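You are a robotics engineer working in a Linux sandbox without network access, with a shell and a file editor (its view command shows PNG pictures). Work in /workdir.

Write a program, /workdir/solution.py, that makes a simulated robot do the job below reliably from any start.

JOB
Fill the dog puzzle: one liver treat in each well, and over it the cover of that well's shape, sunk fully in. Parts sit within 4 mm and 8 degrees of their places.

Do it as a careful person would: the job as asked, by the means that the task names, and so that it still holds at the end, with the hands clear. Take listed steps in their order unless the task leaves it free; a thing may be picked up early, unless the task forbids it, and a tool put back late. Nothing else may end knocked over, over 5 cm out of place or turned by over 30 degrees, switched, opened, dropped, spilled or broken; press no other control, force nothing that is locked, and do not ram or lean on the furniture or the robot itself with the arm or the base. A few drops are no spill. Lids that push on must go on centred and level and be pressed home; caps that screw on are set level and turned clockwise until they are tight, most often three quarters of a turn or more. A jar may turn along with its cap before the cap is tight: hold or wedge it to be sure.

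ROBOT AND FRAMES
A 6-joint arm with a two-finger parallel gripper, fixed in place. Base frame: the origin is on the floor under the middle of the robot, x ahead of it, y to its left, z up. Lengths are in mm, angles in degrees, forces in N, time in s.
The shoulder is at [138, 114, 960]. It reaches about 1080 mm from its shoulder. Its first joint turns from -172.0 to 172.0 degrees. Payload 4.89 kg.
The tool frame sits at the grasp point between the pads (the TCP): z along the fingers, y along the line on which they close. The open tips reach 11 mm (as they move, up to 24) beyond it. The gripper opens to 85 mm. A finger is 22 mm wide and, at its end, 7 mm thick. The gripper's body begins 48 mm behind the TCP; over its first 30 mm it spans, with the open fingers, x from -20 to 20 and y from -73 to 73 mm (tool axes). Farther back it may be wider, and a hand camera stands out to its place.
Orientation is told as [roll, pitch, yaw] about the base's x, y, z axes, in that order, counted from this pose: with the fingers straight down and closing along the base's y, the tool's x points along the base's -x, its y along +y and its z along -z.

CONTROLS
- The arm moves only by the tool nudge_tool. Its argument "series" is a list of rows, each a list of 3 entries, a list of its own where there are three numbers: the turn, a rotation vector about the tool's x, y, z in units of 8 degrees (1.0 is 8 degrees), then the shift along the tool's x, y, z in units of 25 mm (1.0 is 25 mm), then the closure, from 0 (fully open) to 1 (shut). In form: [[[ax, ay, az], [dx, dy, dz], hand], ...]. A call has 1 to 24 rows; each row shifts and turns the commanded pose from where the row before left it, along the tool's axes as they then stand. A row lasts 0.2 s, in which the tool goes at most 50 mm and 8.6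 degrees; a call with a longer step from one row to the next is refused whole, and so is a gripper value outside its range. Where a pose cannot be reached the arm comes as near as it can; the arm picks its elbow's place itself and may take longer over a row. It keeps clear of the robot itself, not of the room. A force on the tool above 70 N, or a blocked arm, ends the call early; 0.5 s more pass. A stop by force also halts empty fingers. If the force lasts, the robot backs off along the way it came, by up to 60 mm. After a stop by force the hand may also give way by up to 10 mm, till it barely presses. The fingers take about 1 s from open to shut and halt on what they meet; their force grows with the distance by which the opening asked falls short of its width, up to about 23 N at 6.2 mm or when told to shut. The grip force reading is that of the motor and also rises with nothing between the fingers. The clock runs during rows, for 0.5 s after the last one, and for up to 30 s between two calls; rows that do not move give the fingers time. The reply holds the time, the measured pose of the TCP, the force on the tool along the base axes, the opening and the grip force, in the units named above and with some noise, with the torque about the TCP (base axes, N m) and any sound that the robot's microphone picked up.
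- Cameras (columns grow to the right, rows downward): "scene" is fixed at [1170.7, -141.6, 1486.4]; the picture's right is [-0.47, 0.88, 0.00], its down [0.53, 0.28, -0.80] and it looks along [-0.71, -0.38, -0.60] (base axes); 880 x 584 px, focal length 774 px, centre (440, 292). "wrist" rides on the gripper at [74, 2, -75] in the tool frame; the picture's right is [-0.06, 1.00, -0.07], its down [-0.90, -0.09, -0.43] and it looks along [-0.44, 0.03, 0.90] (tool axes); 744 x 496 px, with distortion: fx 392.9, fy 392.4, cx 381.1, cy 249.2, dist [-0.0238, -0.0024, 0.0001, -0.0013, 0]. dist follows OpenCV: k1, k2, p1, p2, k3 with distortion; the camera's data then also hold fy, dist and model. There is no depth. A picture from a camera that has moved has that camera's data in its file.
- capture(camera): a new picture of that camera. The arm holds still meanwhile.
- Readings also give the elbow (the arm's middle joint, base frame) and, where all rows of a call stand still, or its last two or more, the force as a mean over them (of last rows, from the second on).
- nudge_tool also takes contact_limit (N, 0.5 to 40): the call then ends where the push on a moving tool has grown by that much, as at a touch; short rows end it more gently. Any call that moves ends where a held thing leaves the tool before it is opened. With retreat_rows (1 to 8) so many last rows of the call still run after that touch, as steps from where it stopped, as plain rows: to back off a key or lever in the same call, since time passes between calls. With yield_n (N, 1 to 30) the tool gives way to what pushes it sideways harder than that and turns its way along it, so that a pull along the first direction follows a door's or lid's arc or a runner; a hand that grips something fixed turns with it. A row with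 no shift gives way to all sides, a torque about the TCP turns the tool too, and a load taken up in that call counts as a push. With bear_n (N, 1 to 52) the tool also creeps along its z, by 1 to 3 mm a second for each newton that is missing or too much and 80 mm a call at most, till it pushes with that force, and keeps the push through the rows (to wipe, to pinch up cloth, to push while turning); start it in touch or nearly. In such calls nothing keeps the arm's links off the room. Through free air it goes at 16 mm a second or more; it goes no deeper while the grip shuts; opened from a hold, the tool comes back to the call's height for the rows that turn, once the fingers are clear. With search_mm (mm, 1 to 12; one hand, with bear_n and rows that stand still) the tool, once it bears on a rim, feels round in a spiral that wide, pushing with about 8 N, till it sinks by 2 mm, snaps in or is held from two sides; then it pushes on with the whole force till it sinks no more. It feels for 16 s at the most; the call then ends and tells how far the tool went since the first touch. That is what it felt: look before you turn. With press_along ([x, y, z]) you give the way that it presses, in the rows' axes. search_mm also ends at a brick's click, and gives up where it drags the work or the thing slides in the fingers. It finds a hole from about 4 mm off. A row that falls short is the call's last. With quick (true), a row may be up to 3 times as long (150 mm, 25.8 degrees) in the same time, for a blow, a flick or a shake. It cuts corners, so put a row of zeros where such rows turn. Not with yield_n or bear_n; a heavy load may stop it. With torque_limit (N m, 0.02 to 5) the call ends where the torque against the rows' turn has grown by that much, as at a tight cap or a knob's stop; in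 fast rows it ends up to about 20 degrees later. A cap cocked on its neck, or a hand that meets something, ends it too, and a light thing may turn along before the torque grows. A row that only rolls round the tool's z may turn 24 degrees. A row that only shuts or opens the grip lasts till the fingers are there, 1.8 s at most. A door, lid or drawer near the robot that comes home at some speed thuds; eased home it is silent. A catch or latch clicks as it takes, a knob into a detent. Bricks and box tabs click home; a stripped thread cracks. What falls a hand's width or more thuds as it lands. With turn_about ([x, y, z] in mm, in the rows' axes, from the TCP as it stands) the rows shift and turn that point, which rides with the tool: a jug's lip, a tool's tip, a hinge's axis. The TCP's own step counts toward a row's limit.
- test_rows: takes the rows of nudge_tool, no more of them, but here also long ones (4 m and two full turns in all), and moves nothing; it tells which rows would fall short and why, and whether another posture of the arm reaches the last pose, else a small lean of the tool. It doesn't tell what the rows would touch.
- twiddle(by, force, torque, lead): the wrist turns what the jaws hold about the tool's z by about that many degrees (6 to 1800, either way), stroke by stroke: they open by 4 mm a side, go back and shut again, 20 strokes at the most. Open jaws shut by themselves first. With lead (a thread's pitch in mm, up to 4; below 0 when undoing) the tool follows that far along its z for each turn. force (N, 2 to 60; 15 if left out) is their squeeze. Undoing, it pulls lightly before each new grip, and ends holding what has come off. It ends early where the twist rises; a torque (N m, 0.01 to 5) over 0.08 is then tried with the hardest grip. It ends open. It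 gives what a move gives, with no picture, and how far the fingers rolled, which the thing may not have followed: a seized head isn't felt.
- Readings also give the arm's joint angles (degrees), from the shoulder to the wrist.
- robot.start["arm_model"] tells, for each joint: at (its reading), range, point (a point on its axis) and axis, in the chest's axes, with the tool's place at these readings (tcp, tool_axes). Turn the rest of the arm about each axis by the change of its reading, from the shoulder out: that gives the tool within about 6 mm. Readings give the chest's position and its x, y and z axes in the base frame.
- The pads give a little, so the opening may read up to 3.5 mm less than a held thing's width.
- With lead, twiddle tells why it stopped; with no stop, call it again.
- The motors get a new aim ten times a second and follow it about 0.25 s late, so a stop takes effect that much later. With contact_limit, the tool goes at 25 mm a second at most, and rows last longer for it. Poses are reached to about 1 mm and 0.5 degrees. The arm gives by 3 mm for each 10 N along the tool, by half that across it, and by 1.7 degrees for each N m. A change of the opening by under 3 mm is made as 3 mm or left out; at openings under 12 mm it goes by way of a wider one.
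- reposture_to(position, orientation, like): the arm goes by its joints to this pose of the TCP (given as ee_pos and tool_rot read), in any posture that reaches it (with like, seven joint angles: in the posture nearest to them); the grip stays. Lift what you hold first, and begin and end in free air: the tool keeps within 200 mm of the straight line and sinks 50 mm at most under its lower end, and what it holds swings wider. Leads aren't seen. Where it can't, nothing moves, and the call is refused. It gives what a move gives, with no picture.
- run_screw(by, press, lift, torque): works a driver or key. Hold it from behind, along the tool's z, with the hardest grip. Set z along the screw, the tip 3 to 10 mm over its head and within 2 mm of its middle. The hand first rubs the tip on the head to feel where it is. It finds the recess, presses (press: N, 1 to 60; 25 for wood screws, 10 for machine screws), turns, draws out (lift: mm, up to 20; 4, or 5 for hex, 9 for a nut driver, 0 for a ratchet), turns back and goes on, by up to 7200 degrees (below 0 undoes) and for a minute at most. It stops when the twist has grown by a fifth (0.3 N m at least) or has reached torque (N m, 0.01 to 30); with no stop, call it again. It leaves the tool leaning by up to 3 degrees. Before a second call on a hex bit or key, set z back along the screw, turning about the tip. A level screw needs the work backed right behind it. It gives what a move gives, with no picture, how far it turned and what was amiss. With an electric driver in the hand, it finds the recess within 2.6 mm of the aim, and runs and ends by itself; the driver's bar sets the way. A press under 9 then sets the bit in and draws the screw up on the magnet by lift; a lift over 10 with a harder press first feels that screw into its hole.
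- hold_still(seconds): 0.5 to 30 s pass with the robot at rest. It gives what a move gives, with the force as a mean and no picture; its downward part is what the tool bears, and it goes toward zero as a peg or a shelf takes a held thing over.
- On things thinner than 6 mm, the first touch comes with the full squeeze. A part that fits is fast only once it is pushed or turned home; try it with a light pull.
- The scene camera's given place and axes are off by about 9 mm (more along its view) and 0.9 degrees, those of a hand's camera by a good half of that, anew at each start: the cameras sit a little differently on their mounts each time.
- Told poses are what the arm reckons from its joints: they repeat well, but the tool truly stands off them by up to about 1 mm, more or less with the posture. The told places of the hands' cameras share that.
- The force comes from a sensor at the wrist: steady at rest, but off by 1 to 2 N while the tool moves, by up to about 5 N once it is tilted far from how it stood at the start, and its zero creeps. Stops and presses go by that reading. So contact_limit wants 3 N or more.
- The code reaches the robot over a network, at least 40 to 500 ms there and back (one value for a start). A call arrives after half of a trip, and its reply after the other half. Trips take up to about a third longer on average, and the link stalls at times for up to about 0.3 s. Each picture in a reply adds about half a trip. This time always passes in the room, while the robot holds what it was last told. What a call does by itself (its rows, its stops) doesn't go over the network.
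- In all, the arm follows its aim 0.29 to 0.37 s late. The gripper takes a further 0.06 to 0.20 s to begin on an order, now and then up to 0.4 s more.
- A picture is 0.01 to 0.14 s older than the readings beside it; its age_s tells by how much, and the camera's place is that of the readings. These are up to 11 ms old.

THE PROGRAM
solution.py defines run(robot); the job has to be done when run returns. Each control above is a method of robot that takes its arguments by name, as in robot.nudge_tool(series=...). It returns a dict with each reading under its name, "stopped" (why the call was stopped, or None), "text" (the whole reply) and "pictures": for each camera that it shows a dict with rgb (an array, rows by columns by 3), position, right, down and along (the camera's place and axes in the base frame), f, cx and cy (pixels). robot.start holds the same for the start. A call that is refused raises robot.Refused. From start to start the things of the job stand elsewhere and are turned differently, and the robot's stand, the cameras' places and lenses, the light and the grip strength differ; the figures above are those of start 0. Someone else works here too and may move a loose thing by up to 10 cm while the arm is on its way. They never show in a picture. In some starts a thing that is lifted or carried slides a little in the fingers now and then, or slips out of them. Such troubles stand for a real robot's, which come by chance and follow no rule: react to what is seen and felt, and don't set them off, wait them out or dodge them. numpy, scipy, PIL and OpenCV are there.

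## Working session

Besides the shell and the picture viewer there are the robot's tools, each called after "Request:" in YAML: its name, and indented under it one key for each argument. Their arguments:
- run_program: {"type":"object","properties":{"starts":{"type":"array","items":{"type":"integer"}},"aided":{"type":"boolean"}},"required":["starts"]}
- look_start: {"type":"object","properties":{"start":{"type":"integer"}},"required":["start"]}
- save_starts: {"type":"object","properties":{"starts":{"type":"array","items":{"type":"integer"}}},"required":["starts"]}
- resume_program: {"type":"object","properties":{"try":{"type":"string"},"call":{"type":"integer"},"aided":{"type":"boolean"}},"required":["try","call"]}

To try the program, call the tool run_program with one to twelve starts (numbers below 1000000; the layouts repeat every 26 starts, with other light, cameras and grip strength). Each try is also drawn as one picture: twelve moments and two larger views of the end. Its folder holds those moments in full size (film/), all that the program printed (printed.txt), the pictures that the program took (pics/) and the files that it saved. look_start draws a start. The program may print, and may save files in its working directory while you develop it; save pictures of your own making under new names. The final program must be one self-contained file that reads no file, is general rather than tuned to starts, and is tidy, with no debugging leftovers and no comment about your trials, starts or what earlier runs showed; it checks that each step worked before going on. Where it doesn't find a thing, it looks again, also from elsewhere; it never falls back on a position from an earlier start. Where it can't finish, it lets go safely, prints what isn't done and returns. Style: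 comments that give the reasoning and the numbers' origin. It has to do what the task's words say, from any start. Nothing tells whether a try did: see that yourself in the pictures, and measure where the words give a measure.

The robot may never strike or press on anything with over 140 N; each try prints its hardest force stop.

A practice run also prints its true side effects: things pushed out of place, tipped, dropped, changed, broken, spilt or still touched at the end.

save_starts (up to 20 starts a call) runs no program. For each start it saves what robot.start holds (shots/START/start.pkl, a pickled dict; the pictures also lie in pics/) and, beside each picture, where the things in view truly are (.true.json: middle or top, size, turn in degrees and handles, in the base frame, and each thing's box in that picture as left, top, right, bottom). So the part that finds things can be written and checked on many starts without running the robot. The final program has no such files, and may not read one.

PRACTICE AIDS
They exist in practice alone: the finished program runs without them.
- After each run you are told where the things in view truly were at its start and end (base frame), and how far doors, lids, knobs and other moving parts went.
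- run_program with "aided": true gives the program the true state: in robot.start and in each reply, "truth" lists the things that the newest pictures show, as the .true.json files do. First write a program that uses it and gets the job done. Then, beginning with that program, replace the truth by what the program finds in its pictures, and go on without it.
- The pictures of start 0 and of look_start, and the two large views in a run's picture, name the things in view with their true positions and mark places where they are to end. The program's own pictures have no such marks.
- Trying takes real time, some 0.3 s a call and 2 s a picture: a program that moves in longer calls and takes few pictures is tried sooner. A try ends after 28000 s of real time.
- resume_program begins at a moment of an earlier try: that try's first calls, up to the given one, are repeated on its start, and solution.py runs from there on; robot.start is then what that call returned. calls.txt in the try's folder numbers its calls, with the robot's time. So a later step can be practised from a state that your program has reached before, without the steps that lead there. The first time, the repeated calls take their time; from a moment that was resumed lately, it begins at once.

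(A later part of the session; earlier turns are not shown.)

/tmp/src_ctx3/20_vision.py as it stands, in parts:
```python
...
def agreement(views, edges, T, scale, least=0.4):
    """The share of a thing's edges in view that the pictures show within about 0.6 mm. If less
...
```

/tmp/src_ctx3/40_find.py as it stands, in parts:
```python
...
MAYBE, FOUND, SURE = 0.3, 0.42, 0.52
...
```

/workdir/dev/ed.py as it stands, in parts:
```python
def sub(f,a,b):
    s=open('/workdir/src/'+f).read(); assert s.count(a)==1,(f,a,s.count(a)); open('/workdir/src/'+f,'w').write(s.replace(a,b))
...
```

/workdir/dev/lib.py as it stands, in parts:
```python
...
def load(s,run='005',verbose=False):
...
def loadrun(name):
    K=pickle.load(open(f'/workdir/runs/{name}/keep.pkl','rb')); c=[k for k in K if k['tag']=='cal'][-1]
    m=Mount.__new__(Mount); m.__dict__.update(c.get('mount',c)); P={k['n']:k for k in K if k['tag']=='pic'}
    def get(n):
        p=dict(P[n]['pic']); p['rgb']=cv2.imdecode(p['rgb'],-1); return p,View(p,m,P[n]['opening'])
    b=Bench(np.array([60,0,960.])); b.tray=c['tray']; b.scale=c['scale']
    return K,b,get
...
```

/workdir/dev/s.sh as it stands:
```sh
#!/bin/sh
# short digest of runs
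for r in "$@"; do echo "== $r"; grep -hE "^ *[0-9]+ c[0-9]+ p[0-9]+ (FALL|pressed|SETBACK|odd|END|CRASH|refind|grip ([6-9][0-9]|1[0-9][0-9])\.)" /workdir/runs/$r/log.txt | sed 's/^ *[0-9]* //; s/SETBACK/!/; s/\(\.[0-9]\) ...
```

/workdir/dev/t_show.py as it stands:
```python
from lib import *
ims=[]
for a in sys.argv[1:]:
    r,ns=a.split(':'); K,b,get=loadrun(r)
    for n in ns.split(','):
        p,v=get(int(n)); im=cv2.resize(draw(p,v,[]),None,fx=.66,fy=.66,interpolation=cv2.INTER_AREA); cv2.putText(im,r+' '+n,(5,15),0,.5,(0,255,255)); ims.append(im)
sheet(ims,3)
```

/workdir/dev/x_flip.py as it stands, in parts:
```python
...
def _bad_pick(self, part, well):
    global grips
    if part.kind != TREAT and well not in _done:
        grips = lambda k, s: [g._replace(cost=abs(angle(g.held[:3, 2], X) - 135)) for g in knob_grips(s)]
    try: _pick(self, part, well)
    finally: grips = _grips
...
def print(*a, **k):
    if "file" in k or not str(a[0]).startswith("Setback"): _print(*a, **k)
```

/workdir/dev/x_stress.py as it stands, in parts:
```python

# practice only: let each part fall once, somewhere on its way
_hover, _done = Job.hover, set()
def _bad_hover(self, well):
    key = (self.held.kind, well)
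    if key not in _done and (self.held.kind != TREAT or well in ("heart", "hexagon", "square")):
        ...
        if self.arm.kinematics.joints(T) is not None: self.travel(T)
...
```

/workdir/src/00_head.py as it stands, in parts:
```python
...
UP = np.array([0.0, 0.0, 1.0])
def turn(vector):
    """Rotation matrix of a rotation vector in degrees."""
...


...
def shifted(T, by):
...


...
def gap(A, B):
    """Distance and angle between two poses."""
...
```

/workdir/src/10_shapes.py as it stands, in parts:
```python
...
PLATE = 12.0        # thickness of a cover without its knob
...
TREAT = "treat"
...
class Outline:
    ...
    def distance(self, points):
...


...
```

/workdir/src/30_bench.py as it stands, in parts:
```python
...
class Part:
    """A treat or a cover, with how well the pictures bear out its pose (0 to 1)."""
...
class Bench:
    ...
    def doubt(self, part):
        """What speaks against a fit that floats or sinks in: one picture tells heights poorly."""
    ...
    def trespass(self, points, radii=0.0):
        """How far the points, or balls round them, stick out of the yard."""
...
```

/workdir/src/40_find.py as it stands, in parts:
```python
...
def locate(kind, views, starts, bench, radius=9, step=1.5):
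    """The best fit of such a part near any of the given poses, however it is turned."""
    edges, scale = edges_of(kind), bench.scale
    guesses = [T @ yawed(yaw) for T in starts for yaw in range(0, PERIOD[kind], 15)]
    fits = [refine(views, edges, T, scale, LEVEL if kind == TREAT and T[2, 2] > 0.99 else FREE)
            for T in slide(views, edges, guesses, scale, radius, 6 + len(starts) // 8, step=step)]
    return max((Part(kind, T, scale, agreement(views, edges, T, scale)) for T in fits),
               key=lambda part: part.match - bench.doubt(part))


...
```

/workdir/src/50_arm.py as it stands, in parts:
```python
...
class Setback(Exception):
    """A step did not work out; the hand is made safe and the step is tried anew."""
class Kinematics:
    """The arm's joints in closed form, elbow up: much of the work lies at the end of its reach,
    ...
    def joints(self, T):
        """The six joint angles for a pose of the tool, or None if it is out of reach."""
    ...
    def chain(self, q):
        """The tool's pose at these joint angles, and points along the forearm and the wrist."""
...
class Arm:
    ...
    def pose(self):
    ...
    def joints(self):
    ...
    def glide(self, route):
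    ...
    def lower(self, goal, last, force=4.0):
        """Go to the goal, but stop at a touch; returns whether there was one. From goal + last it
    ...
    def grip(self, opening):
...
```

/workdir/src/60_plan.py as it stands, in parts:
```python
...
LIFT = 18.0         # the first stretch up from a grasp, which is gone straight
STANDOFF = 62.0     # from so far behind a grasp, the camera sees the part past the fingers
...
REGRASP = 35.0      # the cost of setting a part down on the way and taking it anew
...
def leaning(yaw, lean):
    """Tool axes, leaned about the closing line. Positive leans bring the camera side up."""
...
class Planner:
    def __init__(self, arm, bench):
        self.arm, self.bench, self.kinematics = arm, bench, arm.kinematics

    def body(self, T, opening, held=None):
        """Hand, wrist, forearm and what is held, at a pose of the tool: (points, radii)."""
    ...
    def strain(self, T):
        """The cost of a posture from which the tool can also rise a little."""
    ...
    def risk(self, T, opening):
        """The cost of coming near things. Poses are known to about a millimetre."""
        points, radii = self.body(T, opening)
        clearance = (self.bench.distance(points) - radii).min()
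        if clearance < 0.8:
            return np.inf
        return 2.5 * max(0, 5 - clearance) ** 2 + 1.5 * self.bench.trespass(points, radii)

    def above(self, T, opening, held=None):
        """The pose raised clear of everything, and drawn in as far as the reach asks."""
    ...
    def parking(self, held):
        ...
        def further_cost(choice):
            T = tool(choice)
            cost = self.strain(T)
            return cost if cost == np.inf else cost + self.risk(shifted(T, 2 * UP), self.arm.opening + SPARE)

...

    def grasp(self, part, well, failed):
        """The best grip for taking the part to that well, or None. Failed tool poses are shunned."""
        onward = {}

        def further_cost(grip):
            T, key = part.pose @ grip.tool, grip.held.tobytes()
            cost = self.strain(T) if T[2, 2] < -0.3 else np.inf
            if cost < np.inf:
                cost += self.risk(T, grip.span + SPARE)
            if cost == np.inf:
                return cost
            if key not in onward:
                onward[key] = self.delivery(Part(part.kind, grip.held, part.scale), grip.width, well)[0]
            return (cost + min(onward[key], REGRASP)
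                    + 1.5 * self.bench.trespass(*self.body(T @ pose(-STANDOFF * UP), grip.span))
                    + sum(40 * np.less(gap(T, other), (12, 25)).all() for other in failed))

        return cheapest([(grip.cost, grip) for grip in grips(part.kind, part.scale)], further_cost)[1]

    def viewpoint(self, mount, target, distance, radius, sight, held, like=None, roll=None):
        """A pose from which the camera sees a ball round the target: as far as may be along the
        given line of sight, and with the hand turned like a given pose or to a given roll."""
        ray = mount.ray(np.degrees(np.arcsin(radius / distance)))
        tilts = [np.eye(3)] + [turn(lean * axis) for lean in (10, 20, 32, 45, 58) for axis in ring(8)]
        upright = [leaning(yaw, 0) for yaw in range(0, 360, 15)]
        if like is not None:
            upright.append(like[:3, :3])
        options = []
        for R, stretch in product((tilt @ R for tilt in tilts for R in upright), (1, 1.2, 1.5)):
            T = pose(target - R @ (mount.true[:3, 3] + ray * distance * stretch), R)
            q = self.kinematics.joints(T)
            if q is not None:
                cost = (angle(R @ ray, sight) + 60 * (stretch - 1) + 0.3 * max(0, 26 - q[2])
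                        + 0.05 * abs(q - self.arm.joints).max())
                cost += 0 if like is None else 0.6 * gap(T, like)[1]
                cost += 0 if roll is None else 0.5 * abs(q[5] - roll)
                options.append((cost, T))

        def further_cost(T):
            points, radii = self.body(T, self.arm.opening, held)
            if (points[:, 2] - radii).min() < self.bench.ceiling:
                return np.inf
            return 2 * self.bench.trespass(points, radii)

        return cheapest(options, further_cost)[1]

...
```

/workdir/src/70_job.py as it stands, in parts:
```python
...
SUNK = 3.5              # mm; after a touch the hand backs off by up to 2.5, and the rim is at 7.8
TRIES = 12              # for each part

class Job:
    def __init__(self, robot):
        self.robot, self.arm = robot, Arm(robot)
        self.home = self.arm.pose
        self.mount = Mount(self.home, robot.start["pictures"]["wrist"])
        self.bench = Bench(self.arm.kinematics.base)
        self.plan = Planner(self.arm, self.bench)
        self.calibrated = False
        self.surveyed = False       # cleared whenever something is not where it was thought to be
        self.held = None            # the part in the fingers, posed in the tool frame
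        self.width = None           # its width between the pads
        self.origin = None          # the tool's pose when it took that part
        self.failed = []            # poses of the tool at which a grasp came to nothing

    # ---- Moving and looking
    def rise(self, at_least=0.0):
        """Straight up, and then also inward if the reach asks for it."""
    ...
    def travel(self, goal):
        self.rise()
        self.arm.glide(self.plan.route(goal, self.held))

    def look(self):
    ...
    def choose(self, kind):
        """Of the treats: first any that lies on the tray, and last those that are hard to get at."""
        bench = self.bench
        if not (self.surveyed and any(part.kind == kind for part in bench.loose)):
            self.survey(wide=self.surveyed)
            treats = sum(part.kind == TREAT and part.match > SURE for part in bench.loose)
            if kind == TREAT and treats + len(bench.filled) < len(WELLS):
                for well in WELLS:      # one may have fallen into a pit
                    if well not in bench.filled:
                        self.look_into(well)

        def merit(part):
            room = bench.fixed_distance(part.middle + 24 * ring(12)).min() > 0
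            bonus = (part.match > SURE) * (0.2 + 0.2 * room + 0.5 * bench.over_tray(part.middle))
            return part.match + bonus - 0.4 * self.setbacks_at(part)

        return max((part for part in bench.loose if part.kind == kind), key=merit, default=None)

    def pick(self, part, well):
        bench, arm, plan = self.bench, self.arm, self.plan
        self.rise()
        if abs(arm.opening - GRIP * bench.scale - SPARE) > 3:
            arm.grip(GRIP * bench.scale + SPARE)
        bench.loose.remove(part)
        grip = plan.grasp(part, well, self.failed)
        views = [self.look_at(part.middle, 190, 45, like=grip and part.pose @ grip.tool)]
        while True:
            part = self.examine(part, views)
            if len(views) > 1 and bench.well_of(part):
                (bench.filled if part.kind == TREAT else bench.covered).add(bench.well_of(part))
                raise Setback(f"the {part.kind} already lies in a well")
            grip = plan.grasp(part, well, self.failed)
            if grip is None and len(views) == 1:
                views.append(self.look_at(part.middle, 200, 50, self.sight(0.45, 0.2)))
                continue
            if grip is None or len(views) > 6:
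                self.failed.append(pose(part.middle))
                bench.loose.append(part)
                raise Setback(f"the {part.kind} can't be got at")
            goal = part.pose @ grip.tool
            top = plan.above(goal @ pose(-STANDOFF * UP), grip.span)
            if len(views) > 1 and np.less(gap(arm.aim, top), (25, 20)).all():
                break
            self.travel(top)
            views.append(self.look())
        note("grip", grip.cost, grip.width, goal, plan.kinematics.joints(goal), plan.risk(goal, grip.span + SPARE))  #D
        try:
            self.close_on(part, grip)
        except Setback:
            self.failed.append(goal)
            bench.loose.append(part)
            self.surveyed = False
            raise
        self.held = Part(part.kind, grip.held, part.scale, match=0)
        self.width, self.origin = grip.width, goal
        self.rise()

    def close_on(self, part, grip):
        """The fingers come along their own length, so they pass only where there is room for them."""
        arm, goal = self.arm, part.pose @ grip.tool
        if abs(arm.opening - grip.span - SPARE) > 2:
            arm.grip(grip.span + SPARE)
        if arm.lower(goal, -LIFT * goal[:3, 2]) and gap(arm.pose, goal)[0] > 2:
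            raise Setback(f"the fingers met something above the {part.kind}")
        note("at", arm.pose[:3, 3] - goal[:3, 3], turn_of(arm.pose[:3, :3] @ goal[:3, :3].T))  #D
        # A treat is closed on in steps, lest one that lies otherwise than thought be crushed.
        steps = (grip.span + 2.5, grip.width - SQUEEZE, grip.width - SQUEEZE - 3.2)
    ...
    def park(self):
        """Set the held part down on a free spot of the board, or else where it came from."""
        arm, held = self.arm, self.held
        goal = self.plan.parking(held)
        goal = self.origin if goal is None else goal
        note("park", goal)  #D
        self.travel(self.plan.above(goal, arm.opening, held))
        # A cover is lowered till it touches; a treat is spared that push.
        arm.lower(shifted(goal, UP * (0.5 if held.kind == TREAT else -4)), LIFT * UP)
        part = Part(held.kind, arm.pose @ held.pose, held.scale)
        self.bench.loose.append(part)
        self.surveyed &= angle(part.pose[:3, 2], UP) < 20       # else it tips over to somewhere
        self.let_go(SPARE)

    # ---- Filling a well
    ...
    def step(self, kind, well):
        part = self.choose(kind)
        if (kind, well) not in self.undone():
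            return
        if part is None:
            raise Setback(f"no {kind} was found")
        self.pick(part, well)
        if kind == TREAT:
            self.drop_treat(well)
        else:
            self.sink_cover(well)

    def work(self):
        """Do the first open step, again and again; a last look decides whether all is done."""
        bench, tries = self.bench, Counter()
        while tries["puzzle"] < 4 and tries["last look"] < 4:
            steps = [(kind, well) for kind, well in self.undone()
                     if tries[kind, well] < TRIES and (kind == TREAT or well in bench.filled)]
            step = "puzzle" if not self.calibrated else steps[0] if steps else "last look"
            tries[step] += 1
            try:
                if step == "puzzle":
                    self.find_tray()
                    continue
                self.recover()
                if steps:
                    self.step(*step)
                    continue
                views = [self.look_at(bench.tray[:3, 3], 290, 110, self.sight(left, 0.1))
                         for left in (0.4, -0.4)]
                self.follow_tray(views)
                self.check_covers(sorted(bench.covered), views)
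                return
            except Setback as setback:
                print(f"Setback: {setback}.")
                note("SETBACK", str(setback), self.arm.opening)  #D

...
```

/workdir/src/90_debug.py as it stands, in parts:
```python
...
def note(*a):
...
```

```bash
cd /workdir && dev/s.sh 016_start7 016_start8 | grep -v "let fall" | cut -c1-80 | head -90
```

```text
== 016_start7
c37 p15 FALL house <628.2 -514.1 937.0 y-100.0 t80.0> 104.00
c78 p28 FALL heart <714.4 -458.2 955.6 y-0.0 t80.0> 104.00
c120 p41 FALL bone <702.2 -462.5 955.2 y-0.0 t80.0> 104.00
c164 p55 FALL hexagon <707.8 -418.2 881.5 y60.0 t70.0> 94.00
c205 p68 FALL round <416.7 -531.9 913.6 y180.0 t90.0> 114.00
c237 p78 pressed {} <0.0 -0.2 4.4 y-150.2 t0.3> [1.8 2.6 5.10]
c255 p83 FALL square <705.6 -621.7 958.6 y-20.0 t80.0> 104.00
c293 p96 END 762.56 120.53
drops
sinks 0.4 1.4 -0.3 0.1 5.4 -0.0 -0.1
== 016_start8
c36 p15 FALL house <248.3 -677.4 898.9 y-60.0 t70.0> 94.00
c61 p23 ! the fingers missed the house 24.90
c106 p38 FALL heart <624.0 -684.8 964.0 y-20.0 t80.0> 104.00
c127 p46 odd 0.22 0.46 <629.1 -718.0 798.6 y-137.9 t48.8>
c127 p46 ! the heart can't be got at 25.30
c131 p48 odd 0.23 0.22 <115.7 -634.8 796.0 y177.3 t10.2>
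c131 p48 ! the heart is not where it seemed to be 25.30
c136 p50 odd 0.15 0.3 <57.0 -618.4 795.4 y-133.5 t34.9>
c136 p50 ! the heart is not where it seemed to be 25.30
c140 p52 odd 0.14 0.25 <79.7 -846.4 779.3 y27.1 t62.0>
c140 p52 ! the heart is not where it seemed to be 25.30
c144 p54 odd 0.5 0.49 <629.1 -717.6 798.4 y-137.0 t49.1>
c144 p54 ! the heart can't be got at 25.30
c148 p56 odd 0.51 0.5 <629.2 -717.6 798.7 y-137.1 t49.2>
c148 p56 ! the heart can't be got at 25.30
c152 p58 odd 0.5 0.49 <628.8 -717.5 798.1 y-137.0 t48.9>
c152 p58 ! the heart can't be got at 25.30
c156 p60 odd 0.51 0.49 <629.2 -717.6 798.5 y-137.0 t49.1>
c156 p60 ! the heart can't be got at 25.30
c160 p62 odd 0.5 0.5 <629.1 -717.5 798.7 y-137.1 t49.1>
c160 p62 ! the heart can't be got at 25.30
c164 p64 odd 0.51 0.5 <629.1 -717.6 798.2 y-136.8 t49.0>
c164 p64 ! the heart can't be got at 25.30
c168 p66 odd 0.51 0.51 <629.0 -717.5 798.9 y-137.0 t49.3>
c168 p66 ! the heart can't be got at 25.30
c176 p68 FALL bone <522.0 -687.6 965.1 y-100.0 t80.0> 104.00
c200 p76 ! the fingers missed the bone 24.90
c221 p84 odd 0.09 0.16 <143.1 -688.2 798.0 y-101.9 t43.6>
c221 p84 ! the bone is not where it seemed to be 24.90
c225 p86 odd 0.1 0.14 <37.9 -567.3 796.9 y-160.7 t87.5>
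c225 p86 ! the bone is not where it seemed to be 24.90
c229 p88 odd 0.11 0.11 <188.6 -626.3 788.8 y96.0 t67.5>
c229 p88 ! the bone is not where it seemed to be 24.90
c234 p90 odd 0.65 0.86 <354.9 -900.3 791.8 y-35.2 t34.2>
c236 p91 grip 132.4 45.66 <350.0 -897.1 795.0 y144.6 t45.7> [-88.97 66.3 57.62 1
c240 p91 ! the well can't be reached with this grip 39.60
c283 p104 FALL hexagon <634.4 -601.4 964.4 y-20.0 t80.0> 104.00
c324 p117 FALL round <316.6 -616.6 919.9 y180.0 t90.0> 114.00
c366 p130 FALL square <586.1 -728.3 911.5 y-20.0 t70.0> 94.00
c390 p138 ! the fingers missed the square 24.90
c410 p146 odd 0.21 0.31 <46.2 -821.4 788.6 y94.6 t21.6>
c410 p146 ! the square is not where it seemed to be 24.40
c412 p147 ! the square is not where it seemed to be 24.40
c416 p149 odd 0.22 0.3 <153.7 -826.0 795.8 y2.9 t11.0>
c416 p149 ! the square is not where it seemed to be 24.40
c420 p151 odd 0.19 0.81 <665.9 -790.8 804.8 y-15.2 t0.7>
c422 p152 grip 121.0 59.77 <664.9 -788.8 802.6 y119.6 t30.4> [-60.39 72.49 36.42
c426 p152 ! the well can't be reached with this grip 59.60
c429 p152 ! stopped in row 23: the arm was blocked (forearm on something outside
c432 p152 ! stopped in row 23: the arm was blocked (forearm on something outside
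c435 p152 ! stopped in row 23: the arm was blocked (forearm on something outside
c438 p152 ! stopped in row 23: the arm was blocked (forearm on something outside
c462 p160 odd 0.25 0.28 <62.8 -819.0 790.5 y113.5 t89.9>
c462 p160 ! the square is not where it seemed to be 24.40
c466 p162 odd 0.22 0.3 <152.5 -823.3 792.6 y0.8 t8.4>
c466 p162 ! the square is not where it seemed to be 24.40
c475 p166 END 1529.66 407.77
drops
sinks 0.7 1.2 0.4 0.5
```

```bash
cd /workdir && f=runs/016_start8/log.txt; grep -B5 "fingers missed" $f | grep -vE " (at|survey|track) " | cut -c1-150; grep -E " p152 " $f | head -9 | cut -c1-250; cd dev; python3 t_show.py 016_start8:23,46,76,138,146,152
```

```text
 131 c56 p22 part house 0.77 0.77 0.98 <269.4 -709.2 775.6 y-13.3 t0.2> TRUE [-0.10 -0.30 -1.30] dy0 t0
 134 c58 p23 part house 0.72 0.70 0.98 <269.3 -709.1 774.6 y-13.2 t0.4> TRUE [0.00 -0.40 -0.30] dy0 t0
 134 c58 p23 grip 3.00 16.72 <269.7 -709.1 814.6 y-173.2 t5.6> [-82.12 44.62 77.26 121.84 95.58 -88.96] 0.00
 140 c60 p23 shut -16.72 22.30 [0.20 0.80 0.20]
 142 c61 p23 SETBACK the fingers missed the house 24.90
--
 546 c195 p75 part bone 0.68 0.68 0.83 <360.5 -904.5 781.1 y144.8 t34.3> TRUE [8.80 -6.50 -16.10] dy0 t146
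 551 c197 p76 part bone 0.67 0.64 0.83 <360.5 -904.3 781.4 y144.7 t34.3> TRUE [8.80 -6.70 -16.30] dy0 t146
 551 c197 p76 grip 15.00 16.72 <342.5 -887.5 814.7 y-127.5 t51.5> [-82.98 62.95 69.68 183.53 80.97 -144.42] 153.66
 560 c199 p76 shut -16.72 26.60 [-1.10 0.30 -0.70]
 562 c200 p76 SETBACK the fingers missed the bone 24.90
--
1011 c385 p137 part square 0.67 0.67 0.98 <666.1 -790.9 791.5 y74.6 t0.4> TRUE [-0.00 0.90 -17.20] dy0 t180
1014 c387 p138 part square 0.62 0.58 1.00 <666.1 -790.8 791.8 y74.7 t0.5> TRUE [0.00 0.90 -17.50] dy0 t180
1014 c387 p138 grip 21.00 16.72 <660.4 -785.5 832.0 y-45.8 t42.0> [-63.44 67.28 49.57 157.28 77.66 166.65] 23.46
1021 c389 p138 shut -16.72 26.90 [-0.20 -0.70 -0.40]
1022 c390 p138 SETBACK the fingers missed the square 24.90
1104 c422 p152 part square 0.74 0.65 0.99 <665.9 -790.7 805.2 y-105.2 t0.6> TRUE [-0.10 0.70 0.50] dy0 t180
1104 c422 p152 grip 121.00 59.77 <664.9 -788.8 802.6 y119.6 t30.4> [-60.39 72.49 36.42 139.29 89.49 0.04] 20.34
1111 c424 p152 at [0.22 -1.36 -0.11] [0.01 -0.06 0.08]
1113 c425 p152 shut -0.17 32.70 [-0.60 -0.20 -0.60]
1115 c426 p152 deliver square inf None
1115 c426 p152 SETBACK the well can't be reached with this grip 59.60
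1115 c426 p152 park <270.6 -652.6 805.6 y-40.0 t66.0>
1128 c429 p152 STOP stopped in row 23: the arm was blocked (forearm on something outside); the commanded pose is now the measured one [271.00 -652.30 819.60] 59.60
1128 c429 p152 SETBACK stopped in row 23: the arm was blocked (forearm on something outside) 59.60
```

View /workdir/pics/a.png

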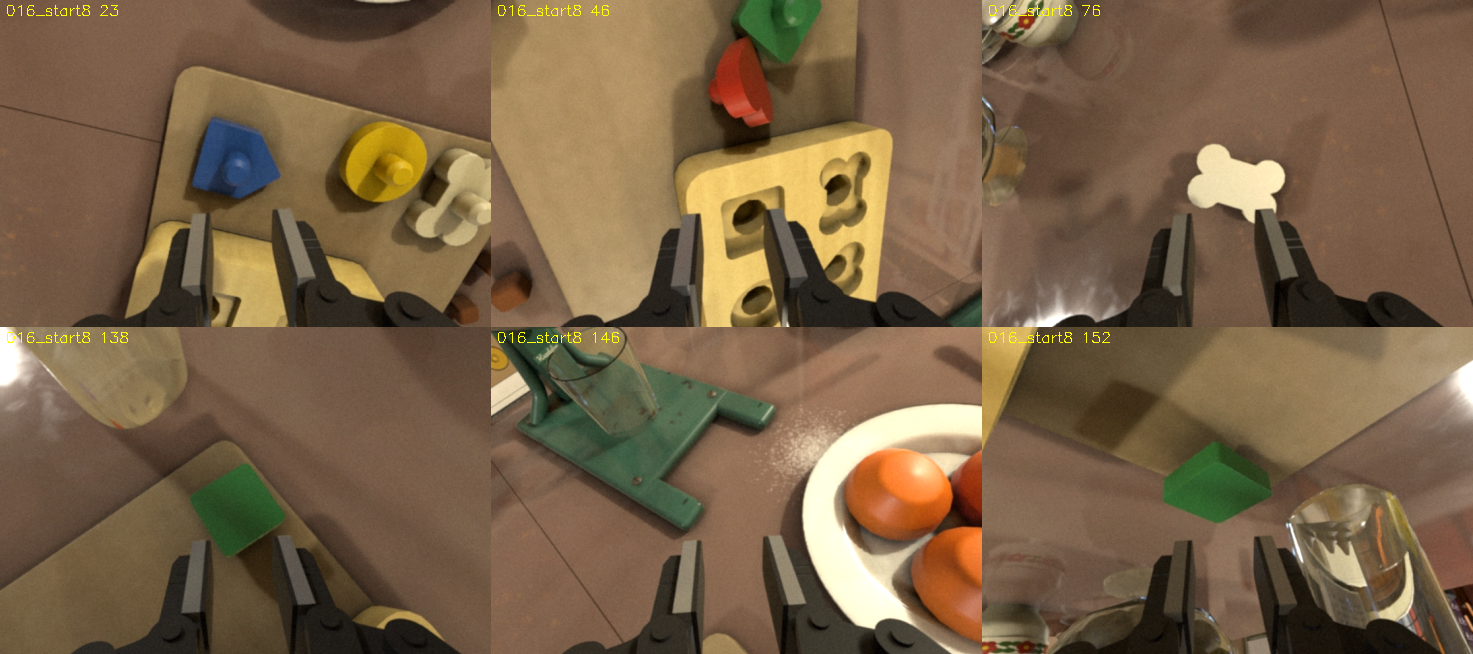

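```bash
cd /workdir/dev; python3 - <<'E'
from lib import *
K,b,get=loadrun('016_start8'); A={}
for k in K:
    if k['tag']=='pic':
        for t in k['truth']:
            if 'house' in t['name'] and 22<k['n']<30: print(k['n'],t['centre'],t['yaw'])
            if 'cover' not in t['name'] and 'treat' not in t['name'] and t['centre'][0]<330 and t['centre'][1]>-950 and t['centre'][0]>-200: A[t['name'],tuple(t['centre'])]=t['size']
for a in A.items(): print(a)
d=pickle.load(open('/workdir/shots/8/start.pkl','rb')); kin=Kinematics(d); print(b.table)
for y in (-40,140):
    T=pose([271,-652.3,819.6],leaning(y,66)); q=kin.joints(T); print(fmt(T),q)
    if q is not None: print(kin.chain(q)[1])
E
```

```text
23 [270.0, -706.0, 790.0] -13.0
24 [296.0, -691.0, 790.0] -13.0
25 [296.0, -691.0, 790.0] -13.0
26 [296.0, -691.0, 790.0] -13.0
27 [296.0, -691.0, 790.0] -13.0
28 [296.0, -691.0, 790.0] -13.0
29 [296.0, -691.0, 790.0] -13.0
(('orange half', (110.0, -626.0, 788.0)), [67.0, 67.0, 33.0])
(('orange half', (74.0, -681.0, 788.0)), [67.0, 67.0, 33.0])
(('fruit plate', (76.0, -643.0, 772.0)), [197.0, 197.0, 21.0])
(('orange half', (44.0, -623.0, 788.0)), [67.0, 67.0, 33.0])
(('juice glass', (95.0, -938.0, 813.0)), [72.0, 70.0, 74.0])
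(('citrus press', (95.0, -939.0, 869.0)), [145.0, 266.0, 215.0])
(('cup of rice', (-105.0, -606.0, 788.0)), [165.0, 78.0, 52.0])
762.0946681294257
<271.0 -652.3 819.6 y140.0 t66.0> None
<271.0 -652.3 819.6 y-40.0 t66.0> [-100.51   51.54  114.54  213.96   37.33  144.28]
[[ -12.16 -388.88  970.71]
 [ -17.89 -419.78  843.88]
 [  47.98 -432.    843.88]
 [ 113.86 -444.22  843.88]]
```

```bash
cd /workdir
python3 - <<'E'
exec(open('dev/ed.py').read())
sub('40_find.py','''    return max((Part(kind, T, scale, agreement(views, edges, T, scale)) for T in fits),
               key=lambda part: part.match - bench.doubt(part))''','''    if kind != TREAT:       # a plate looks the same from both sides: only the knob tells
        fits += [T @ pose(PLATE * scale * UP, turn([0, 180, 0])) for T in fits]
    return max((Part(kind, T, scale, agreement(views, edges, T, scale)) for T in fits),
               key=lambda part: part.match - bench.doubt(part))''')
sub('60_plan.py','''        self.arm, self.bench, self.kinematics = arm, bench, arm.kinematics
''','''        self.arm, self.bench, self.kinematics = arm, bench, arm.kinematics
        self.failed = []            # poses of the tool at which taking or setting down went wrong
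''')
sub('60_plan.py','''        if clearance < 0.8:
            return np.inf
        return 2.5 * max(0, 5 - clearance) ** 2 + 1.5 * self.bench.trespass(points, radii)
''','''        # The wrist (the large balls) is modelled only roughly, and so stays well up.
        if clearance < 0.8 or points[radii > 45, 2].min() < self.bench.table + 150:
            return np.inf
        return 2.5 * max(0, 5 - clearance) ** 2 + 1.5 * self.bench.trespass(points, radii)

    def shunned(self, T):
        return sum(40 * np.less(gap(T, other), (12, 25)).all() for other in self.failed)
''')
sub('60_plan.py','''            cost = self.strain(T)
            return cost if''','''            cost = self.strain(T) + self.shunned(T)
            return cost if''')
sub('60_plan.py','''    def grasp(self, part, well, failed):
        """The best grip for taking the part to that well, or None. Failed tool poses are shunned."""''','''    def grasp(self, part, well):
        """The best grip for taking the part to that well, or None."""''')
sub('60_plan.py','''            return (cost + min(onward[key], REGRASP)
                    + 1.5 * self.bench.trespass(*self.body(T @ pose(-STANDOFF * UP), grip.span))
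                    + sum(40 * np.less(gap(T, other), (12, 25)).all() for other in failed))''','''            return (cost + min(onward[key], REGRASP) + self.shunned(T)
                    + 1.5 * self.bench.trespass(*self.body(T @ pose(-STANDOFF * UP), grip.span)))''')
sub('60_plan.py','(1, 1.2, 1.5))','(1, 1.2, 1.5, 2.5))')
s=open('src/70_job.py').read().replace('well, self.failed)','well)').replace('''        self.failed = []            # poses of the tool at which a grasp came to nothing
''','').replace('self.failed','self.plan.failed').replace('                self.plan.failed','                plan.failed').replace('            self.plan.failed.append(goal)','            plan.failed.append(goal)'); open('src/70_job.py','w').write(s)
sub('70_job.py','''        self.rise()
        self.arm.glide(self.plan.route''','''        self.rise()
        if self.bench.trespass(*self.plan.body(goal, self.arm.opening)) > 15: note("out", self.bench.trespass(*self.plan.body(goal, self.arm.opening)), goal)  #D
        self.arm.glide(self.plan.route''')
sub('70_job.py','''        """Of the treats: first any that lies on the tray, and last those that are hard to get at."""''','''        """The likeliest such part; of the treats first any on the tray, last those hard to get at."""''')
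sub('70_job.py','''        def merit(part):
''','''        def merit(part):
            if kind != TREAT:
                return part.match - 0.002 * bench.trespass(part.middle)
''')
sub('70_job.py','''    def pick(self, part, well):
''','''    def pick(self, part, well):
        """Look at the part from close by and lift it. If it can't be got at, it is returned."""
''')
sub('70_job.py','''                bench.loose.append(part)
                raise Setback(f"the {part.kind} can't be got at")''','''                bench.loose.append(part)
                return part''')
sub('70_job.py','''        self.width, self.origin = grip.width, goal
        self.rise()
''','''        self.width, self.origin = grip.width, goal
        self.rise()
        return None

    def make_room(self, part, well):
        """Set the part's nearest neighbour aside, if it is near enough to be in the fingers' way."""
        others = [other for other in self.bench.loose if other is not part and other.match > FOUND]
        other = min(others, key=lambda other: other.distance(part.skin).min(), default=None)
        if other and other.distance(part.skin).min() < 35:
            if self.pick(other, well if other.kind == TREAT else other.kind) is None:
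                self.park()
''')
sub('70_job.py','''        self.travel(self.plan.above(goal, arm.opening, held))
        # A cover is lowered till it touches; a treat is spared that push.
        arm.lower(shifted(goal, UP * (0.5 if held.kind == TREAT else -4)), LIFT * UP)
''','''        try:
            self.travel(self.plan.above(goal, arm.opening, held))
            # A cover is lowered till it touches; a treat is spared that push.
            arm.lower(shifted(goal, UP * (0.5 if held.kind == TREAT else -4)), LIFT * UP)
        except Setback:
            self.plan.failed.append(goal)
            raise
''')
sub('70_job.py','''        self.pick(part, well)
        if kind''','''        stuck = self.pick(part, well)
        if stuck:
            self.make_room(stuck, well)
            raise Setback(f"the {kind} could not be got at")
        if kind''')
sub('70_job.py','''            step = "puzzle" if not self.calibrated else steps[0] if steps else "last look"
''','''            steps.sort(key=lambda step: tries[step] // (TRIES // 2))    # what is stubborn can wait
            step = "puzzle" if not self.calibrated else steps[0] if steps else "last look"
''')
sub('70_job.py','TRIES = 12 ','TRIES = 14 ')
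E
sed -i 's/angle(g.held\[:3, 2\], X) - 135/angle(g.held[:3, 2], X) - 135) * (4/' dev/x_flip.py; ./build.sh dev dev/x_flip.py
```

```text
1823 solution.py
```

Request:
run_program:
  starts: [8,9]
  aided: true

```text
start 8: the program ran to its end; ended at 75 s after 33 calls; force stops 0; side effects: none; picture: runs/017_start8/film.png
truly, at the start (base frame, mm): dog puzzle middle [455.0, -706.0, 791.0], turned 168.0 degrees; liver treat middle [639.0, -539.0, 770.0], turned -30.0 degrees; liver treat middle [442.0, -510.0, 770.0], turned -134.0 degrees; liver treat middle [440.0, -574.0, 782.0], turned 81.0 degrees; liver treat middle [395.0, -507.0, 770.0], turned -158.0 degrees; liver treat middle [349.0, -497.0, 770.0], turned 152.0 degrees; liver treat middle [555.0, -529.0, 770.0], turned -91.0 degrees; bone cover middle [288.0, -556.0, 790.0], turned 165.0 degrees; heart cover middle [709.0, -695.0, 790.0], turned -5.0 degrees; house cover middle [225.0, -738.0, 790.0], turned 79.0 degrees; square cover middle [659.0, -751.0, 790.0], turned -142.0 degrees; round cover middle [265.0, -614.0, 790.0], turned 86.0 degrees; hexagon cover middle [722.0, -591.0, 790.0], turned -175.0 degrees; treat board middle [486.0, -668.0, 768.0], turned 170.0 degrees
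truly, at the end (base frame, mm): dog puzzle middle [455.0, -706.0, 791.0], turned 168.0 degrees; liver treat middle [639.0, -539.0, 770.0], turned -30.0 degrees; liver treat middle [442.0, -510.0, 770.0], turned -134.0 degrees; liver treat middle [440.0, -574.0, 782.0], turned 81.0 degrees; liver treat middle [395.0, -507.0, 770.0], turned -158.0 degrees; liver treat middle [349.0, -497.0, 770.0], turned 152.0 degrees; liver treat middle [555.0, -529.0, 770.0], turned -91.0 degrees; bone cover middle [288.0, -556.0, 790.0], turned 165.0 degrees; heart cover middle [709.0, -695.0, 790.0], turned -5.0 degrees; house cover middle [225.0, -738.0, 790.0], turned 79.0 degrees; square cover middle [659.0, -751.0, 790.0], turned -142.0 degrees; round cover middle [265.0, -614.0, 790.0], turned 86.0 degrees; hexagon cover middle [722.0, -591.0, 790.0], turned -175.0 degrees; orange half middle [110.0, -626.0, 788.0], turned -92.0 degrees; orange half middle [74.0, -681.0, 788.0], turned -92.0 degrees; fruit plate middle [76.0, -643.0, 772.0], turned -92.0 degrees
truly, parts that move: wire bail turns from 0 (shut) to 115 (open) degrees: 0 at the start, 0 to 0 on the way, 0 at the end
(*step)
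    ~~~~~~~~~^^^^^^^
  File "solution.py", line 1713, in step
    self.sink_cover(well)
    ~~~~~~~~~~~~~~~^^^^^^
  File "solution.py", line 1648, in sink_cover
    goal = self.hover(well)
  File "solution.py", line 1805, in _bad_hover
    if well not in _done and self.held.kind != TREAT:
                             ^^^^^^^^^^^^^^
AttributeError: 'NoneType' object has no attribute 'kind'

start 9: the program ran to its end; ended at 76 s after 32 calls; force stops 0; side effects: none; picture: runs/017_start9/film.png
truly, at the start (base frame, mm): dog puzzle middle [602.0, -616.0, 796.0], turned 174.0 degrees; liver treat middle [811.0, -537.0, 788.0], turned -180.0 degrees; liver treat middle [852.0, -639.0, 788.0], turned 71.0 degrees; liver treat middle [344.0, -582.0, 776.0], turned -46.0 degrees; liver treat middle [339.0, -629.0, 776.0], turned 120.0 degrees; liver treat middle [386.0, -637.0, 788.0], turned 169.0 degrees; liver treat middle [516.0, -467.0, 788.0], turned -142.0 degrees; bone cover middle [425.0, -417.0, 782.0], turned 154.0 degrees; heart cover middle [893.0, -527.0, 782.0], turned -53.0 degrees; house cover middle [418.0, -698.0, 795.0], turned -125.0 degrees; square cover middle [441.0, -572.0, 795.0], turned -141.0 degrees; round cover middle [844.0, -705.0, 795.0], turned 141.0 degrees; hexagon cover middle [732.0, -422.0, 782.0], turned -151.0 degrees; orange half middle [179.0, -627.0, 794.0], turned -104.0 degrees; orange half middle [242.0, -643.0, 794.0], turned -103.0 degrees; fruit plate middle [206.0, -653.0, 778.0], turned -104.0 degrees
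truly, at the end (base frame, mm): dog puzzle middle [602.0, -616.0, 796.0], turned 174.0 degrees; liver treat middle [344.0, -582.0, 776.0], turned -46.0 degrees; liver treat middle [339.0, -629.0, 776.0], turned 120.0 degrees; liver treat middle [386.0, -637.0, 788.0], turned 169.0 degrees; liver treat middle [516.0, -467.0, 788.0], turned -142.0 degrees; bone cover middle [425.0, -417.0, 782.0], turned 154.0 degrees; house cover middle [418.0, -698.0, 795.0], turned -125.0 degrees; square cover middle [441.0, -572.0, 795.0], turned -141.0 degrees; hexagon cover middle [732.0, -422.0, 782.0], turned -151.0 degrees; orange half middle [242.0, -643.0, 794.0], turned -103.0 degrees; fruit plate middle [206.0, -653.0, 778.0], turned -104.0 degrees; orange half middle [197.0, -690.0, 794.0], turned -104.0 degrees; orange half middle [179.0, -627.0, 794.0], turned -104.0 degrees; treat board middle [618.0, -589.0, 774.0], turned -179.0 degrees; juice glass middle [233.0, -915.0, 820.0], turned -162.0 degrees; cup of rice middle [35.0, -661.0, 794.0], turned -89.0 degrees
truly, parts that move: wire bail turns from 0 (shut) to 115 (open) degrees: 0 at the start, 0 to 0 on the way, 0 at the end
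(*step)
    ~~~~~~~~~^^^^^^^
  File "solution.py", line 1713, in step
    self.sink_cover(well)
    ~~~~~~~~~~~~~~~^^^^^^
  File "solution.py", line 1648, in sink_cover
    goal = self.hover(well)
  File "solution.py", line 1805, in _bad_hover
    if well not in _done and self.held.kind != TREAT:
                             ^^^^^^^^^^^^^^
AttributeError: 'NoneType' object has no attribute 'kind'
```

```bash
cd /workdir && dev/s.sh 017_start8 017_start9 | grep -v "let fall" | sed 's/<[^>]*>//; s/^c[0-9]* //; s/is not where it seemed to be/not there/' | cut -c1-50 | paste -sd'|' | cut -c1-5000; grep -h " out " runs/017*/log.txt | awk '{printf "%s:%d ",$3,$5}'
```

```text
== 017_start8|p15 CRASH Traceback (most recent call last):|p15 END 94.34 18.43|drops|sinks|== 017_start9|p15 CRASH Traceback (most recent call last):|p15 END 88.58 18.18|drops|sinks
```

```bash
cd /workdir && wc -l src/*.py && cat dev/x_flip.py && tail -30 runs/017_start8/log.txt
```

```text
   58 src/00_head.py
  167 src/10_shapes.py
  295 src/20_vision.py
  141 src/30_bench.py
  193 src/40_find.py
  181 src/50_arm.py
  260 src/60_plan.py
  463 src/70_job.py
   36 src/90_debug.py
 1794 total

# practice only: let each cover fall once, upside down
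_hover, _pick, _done, _grips = Job.hover, Job.pick, set(), grips
def _bad_pick(self, part, well):
    global grips
    if part.kind != TREAT and well not in _done:
        grips = lambda k, s: [g._replace(cost=abs(angle(g.held[:3, 2], X) - 135) * (4)) for g in knob_grips(s)]
    try: _pick(self, part, well)
    finally: grips = _grips
def _bad_hover(self, well):
    if well not in _done and self.held.kind != TREAT:
        _done.add(well); arm = self.arm; b = self.bench; n = len(_done) + int(abs(b.tray[0, 3])) // 50
        spot = b.on_tray(-60, 0)[:3, 3] + 25 * UP if n % 6 == 0 else self.origin[:3, 3] * 0.8 + 0.2 * b.tray[:3, 3] + 15 * UP if n % 2 else self.plan.free_spot() + 50 * UP
        opts = [pose(spot, leaning(y, l)) @ pose(-self.held.middle) for y in range(0, 360, 20) for l in range(-90, 91, 10)]
        opts = [(abs(angle((T @ self.held.pose)[:3, 2], UP) - (95 if n % 5 == 0 else 130)), self.plan.above(T, 20, self.held)) for T in opts]
        T = cheapest(opts, lambda T: 0.2 * self.plan.strain(T) + self.plan.risk(T, 60))[1]
        self.travel(T); note("FALL", well, T, angle((T @ self.held.pose)[:3, 2], UP)); arm.grip(80); arm.grip(0); raise Setback("let fall")
    return _hover(self, well)
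Job.hover, Job.pick = _bad_hover, _bad_pick
_into = Job.look_into
def _fake(self, well, like=None):
    v = _into(self, well, like); self.bench.filled.add(well); return v
Job.look_into = _fake
_init = Job.__init__
def _i(self, robot): _init(self, robot); self.bench.filled = set(WELLS)
Job.__init__ = _i
_print = print
def print(*a, **k):
    if "file" in k or not str(a[0]).startswith("Setback"): _print(*a, **k)
   5 c3 p2 spot 0.73 <455.0 -709.1 803.2 y167.6 t0.0> <394.0 -606.2 1224.7 y105.1 t0.1>
  28 c14 p7 tray <455.0 -706.4 808.4 y167.3 t0.0> 1.05 [0.73 0.78 0.79 0.80 0.80 0.80] <1.7 -2.5 1.4 y0.3 t0.1>
  48 c27 p13 track 0.72 <-0.0 0.0 0.1 y0.2 t0.0>
  48 c27 p13 survey False [<486.0 -669.3 774.0 y170.0 t0.0> [254.00 124.00]] [hou 0.69 [0.10 0.10 17.70] dy-179 t0] [hea 0.65 [-0.70 0.30 18.10] dy179 t0] [bon 0.76 [0.40 -0.20 18.40] dy0 t0] [hex 0.71 [0.50 -0.20 17.60] dy0 t0] [rou 0.71 [0.10 0.60 18.10] dy0 t0] [squ 0.72 [-1.70 -0.10 19.70] dy-1 t0] [tre 0.79 [0.10 -0.10 -0.40] dy1 t0] [tre 0.66 [-0.30 -0.40 -0.30] dy3 t0] [tre 0.63 [-0.30 0.80 -0.70] dy-1 t0] [tre 0.63 [-0.20 -0.10 -0.40] dy2 t0] [tre 0.63 [-0.30 -0.20 -0.60] dy-2 t90] [tre 0.61 [-0.10 -0.10 -0.50] dy0 t0] [tre 0.41 [284.70 107.40 -0.40] dy-5 t0] [tre 0.35 [307.90 273.70 11.60] dy-9 t0]
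  64 c30 p14 part house 0.93 0.93 1.00 <227.9 -739.4 787.6 y-101.8 t2.2> TRUE [0.70 0.10 18.00] dy-179 t0
  75 c33 p15 part house 0.90 0.89 0.99 <228.1 -739.0 788.0 y-101.8 t3.2> TRUE [0.60 1.10 17.70] dy-179 t0
  75 c33 p15 CRASH Traceback (most recent call last):
  File "solution.py", line 1792, in run
    try: _run(_Proxy(robot))
         ~~~~^^^^^^^^^^^^^^^
  File "solution.py", line 1753, in run
    job.work()
    ~~~~~~~~^^
  File "solution.py", line 1730, in work
    self.step(*step)
    ~~~~~~~~~^^^^^^^
  File "solution.py", line 1713, in step
    self.sink_cover(well)
    ~~~~~~~~~~~~~~~^^^^^^
  File "solution.py", line 1648, in sink_cover
    goal = self.hover(well)
  File "solution.py", line 1805, in _bad_hover
    if well not in _done and self.held.kind != TREAT:
                             ^^^^^^^^^^^^^^
AttributeError: 'NoneType' object has no attribute 'kind'

  75 c33 p15 END 94.34 18.43
```

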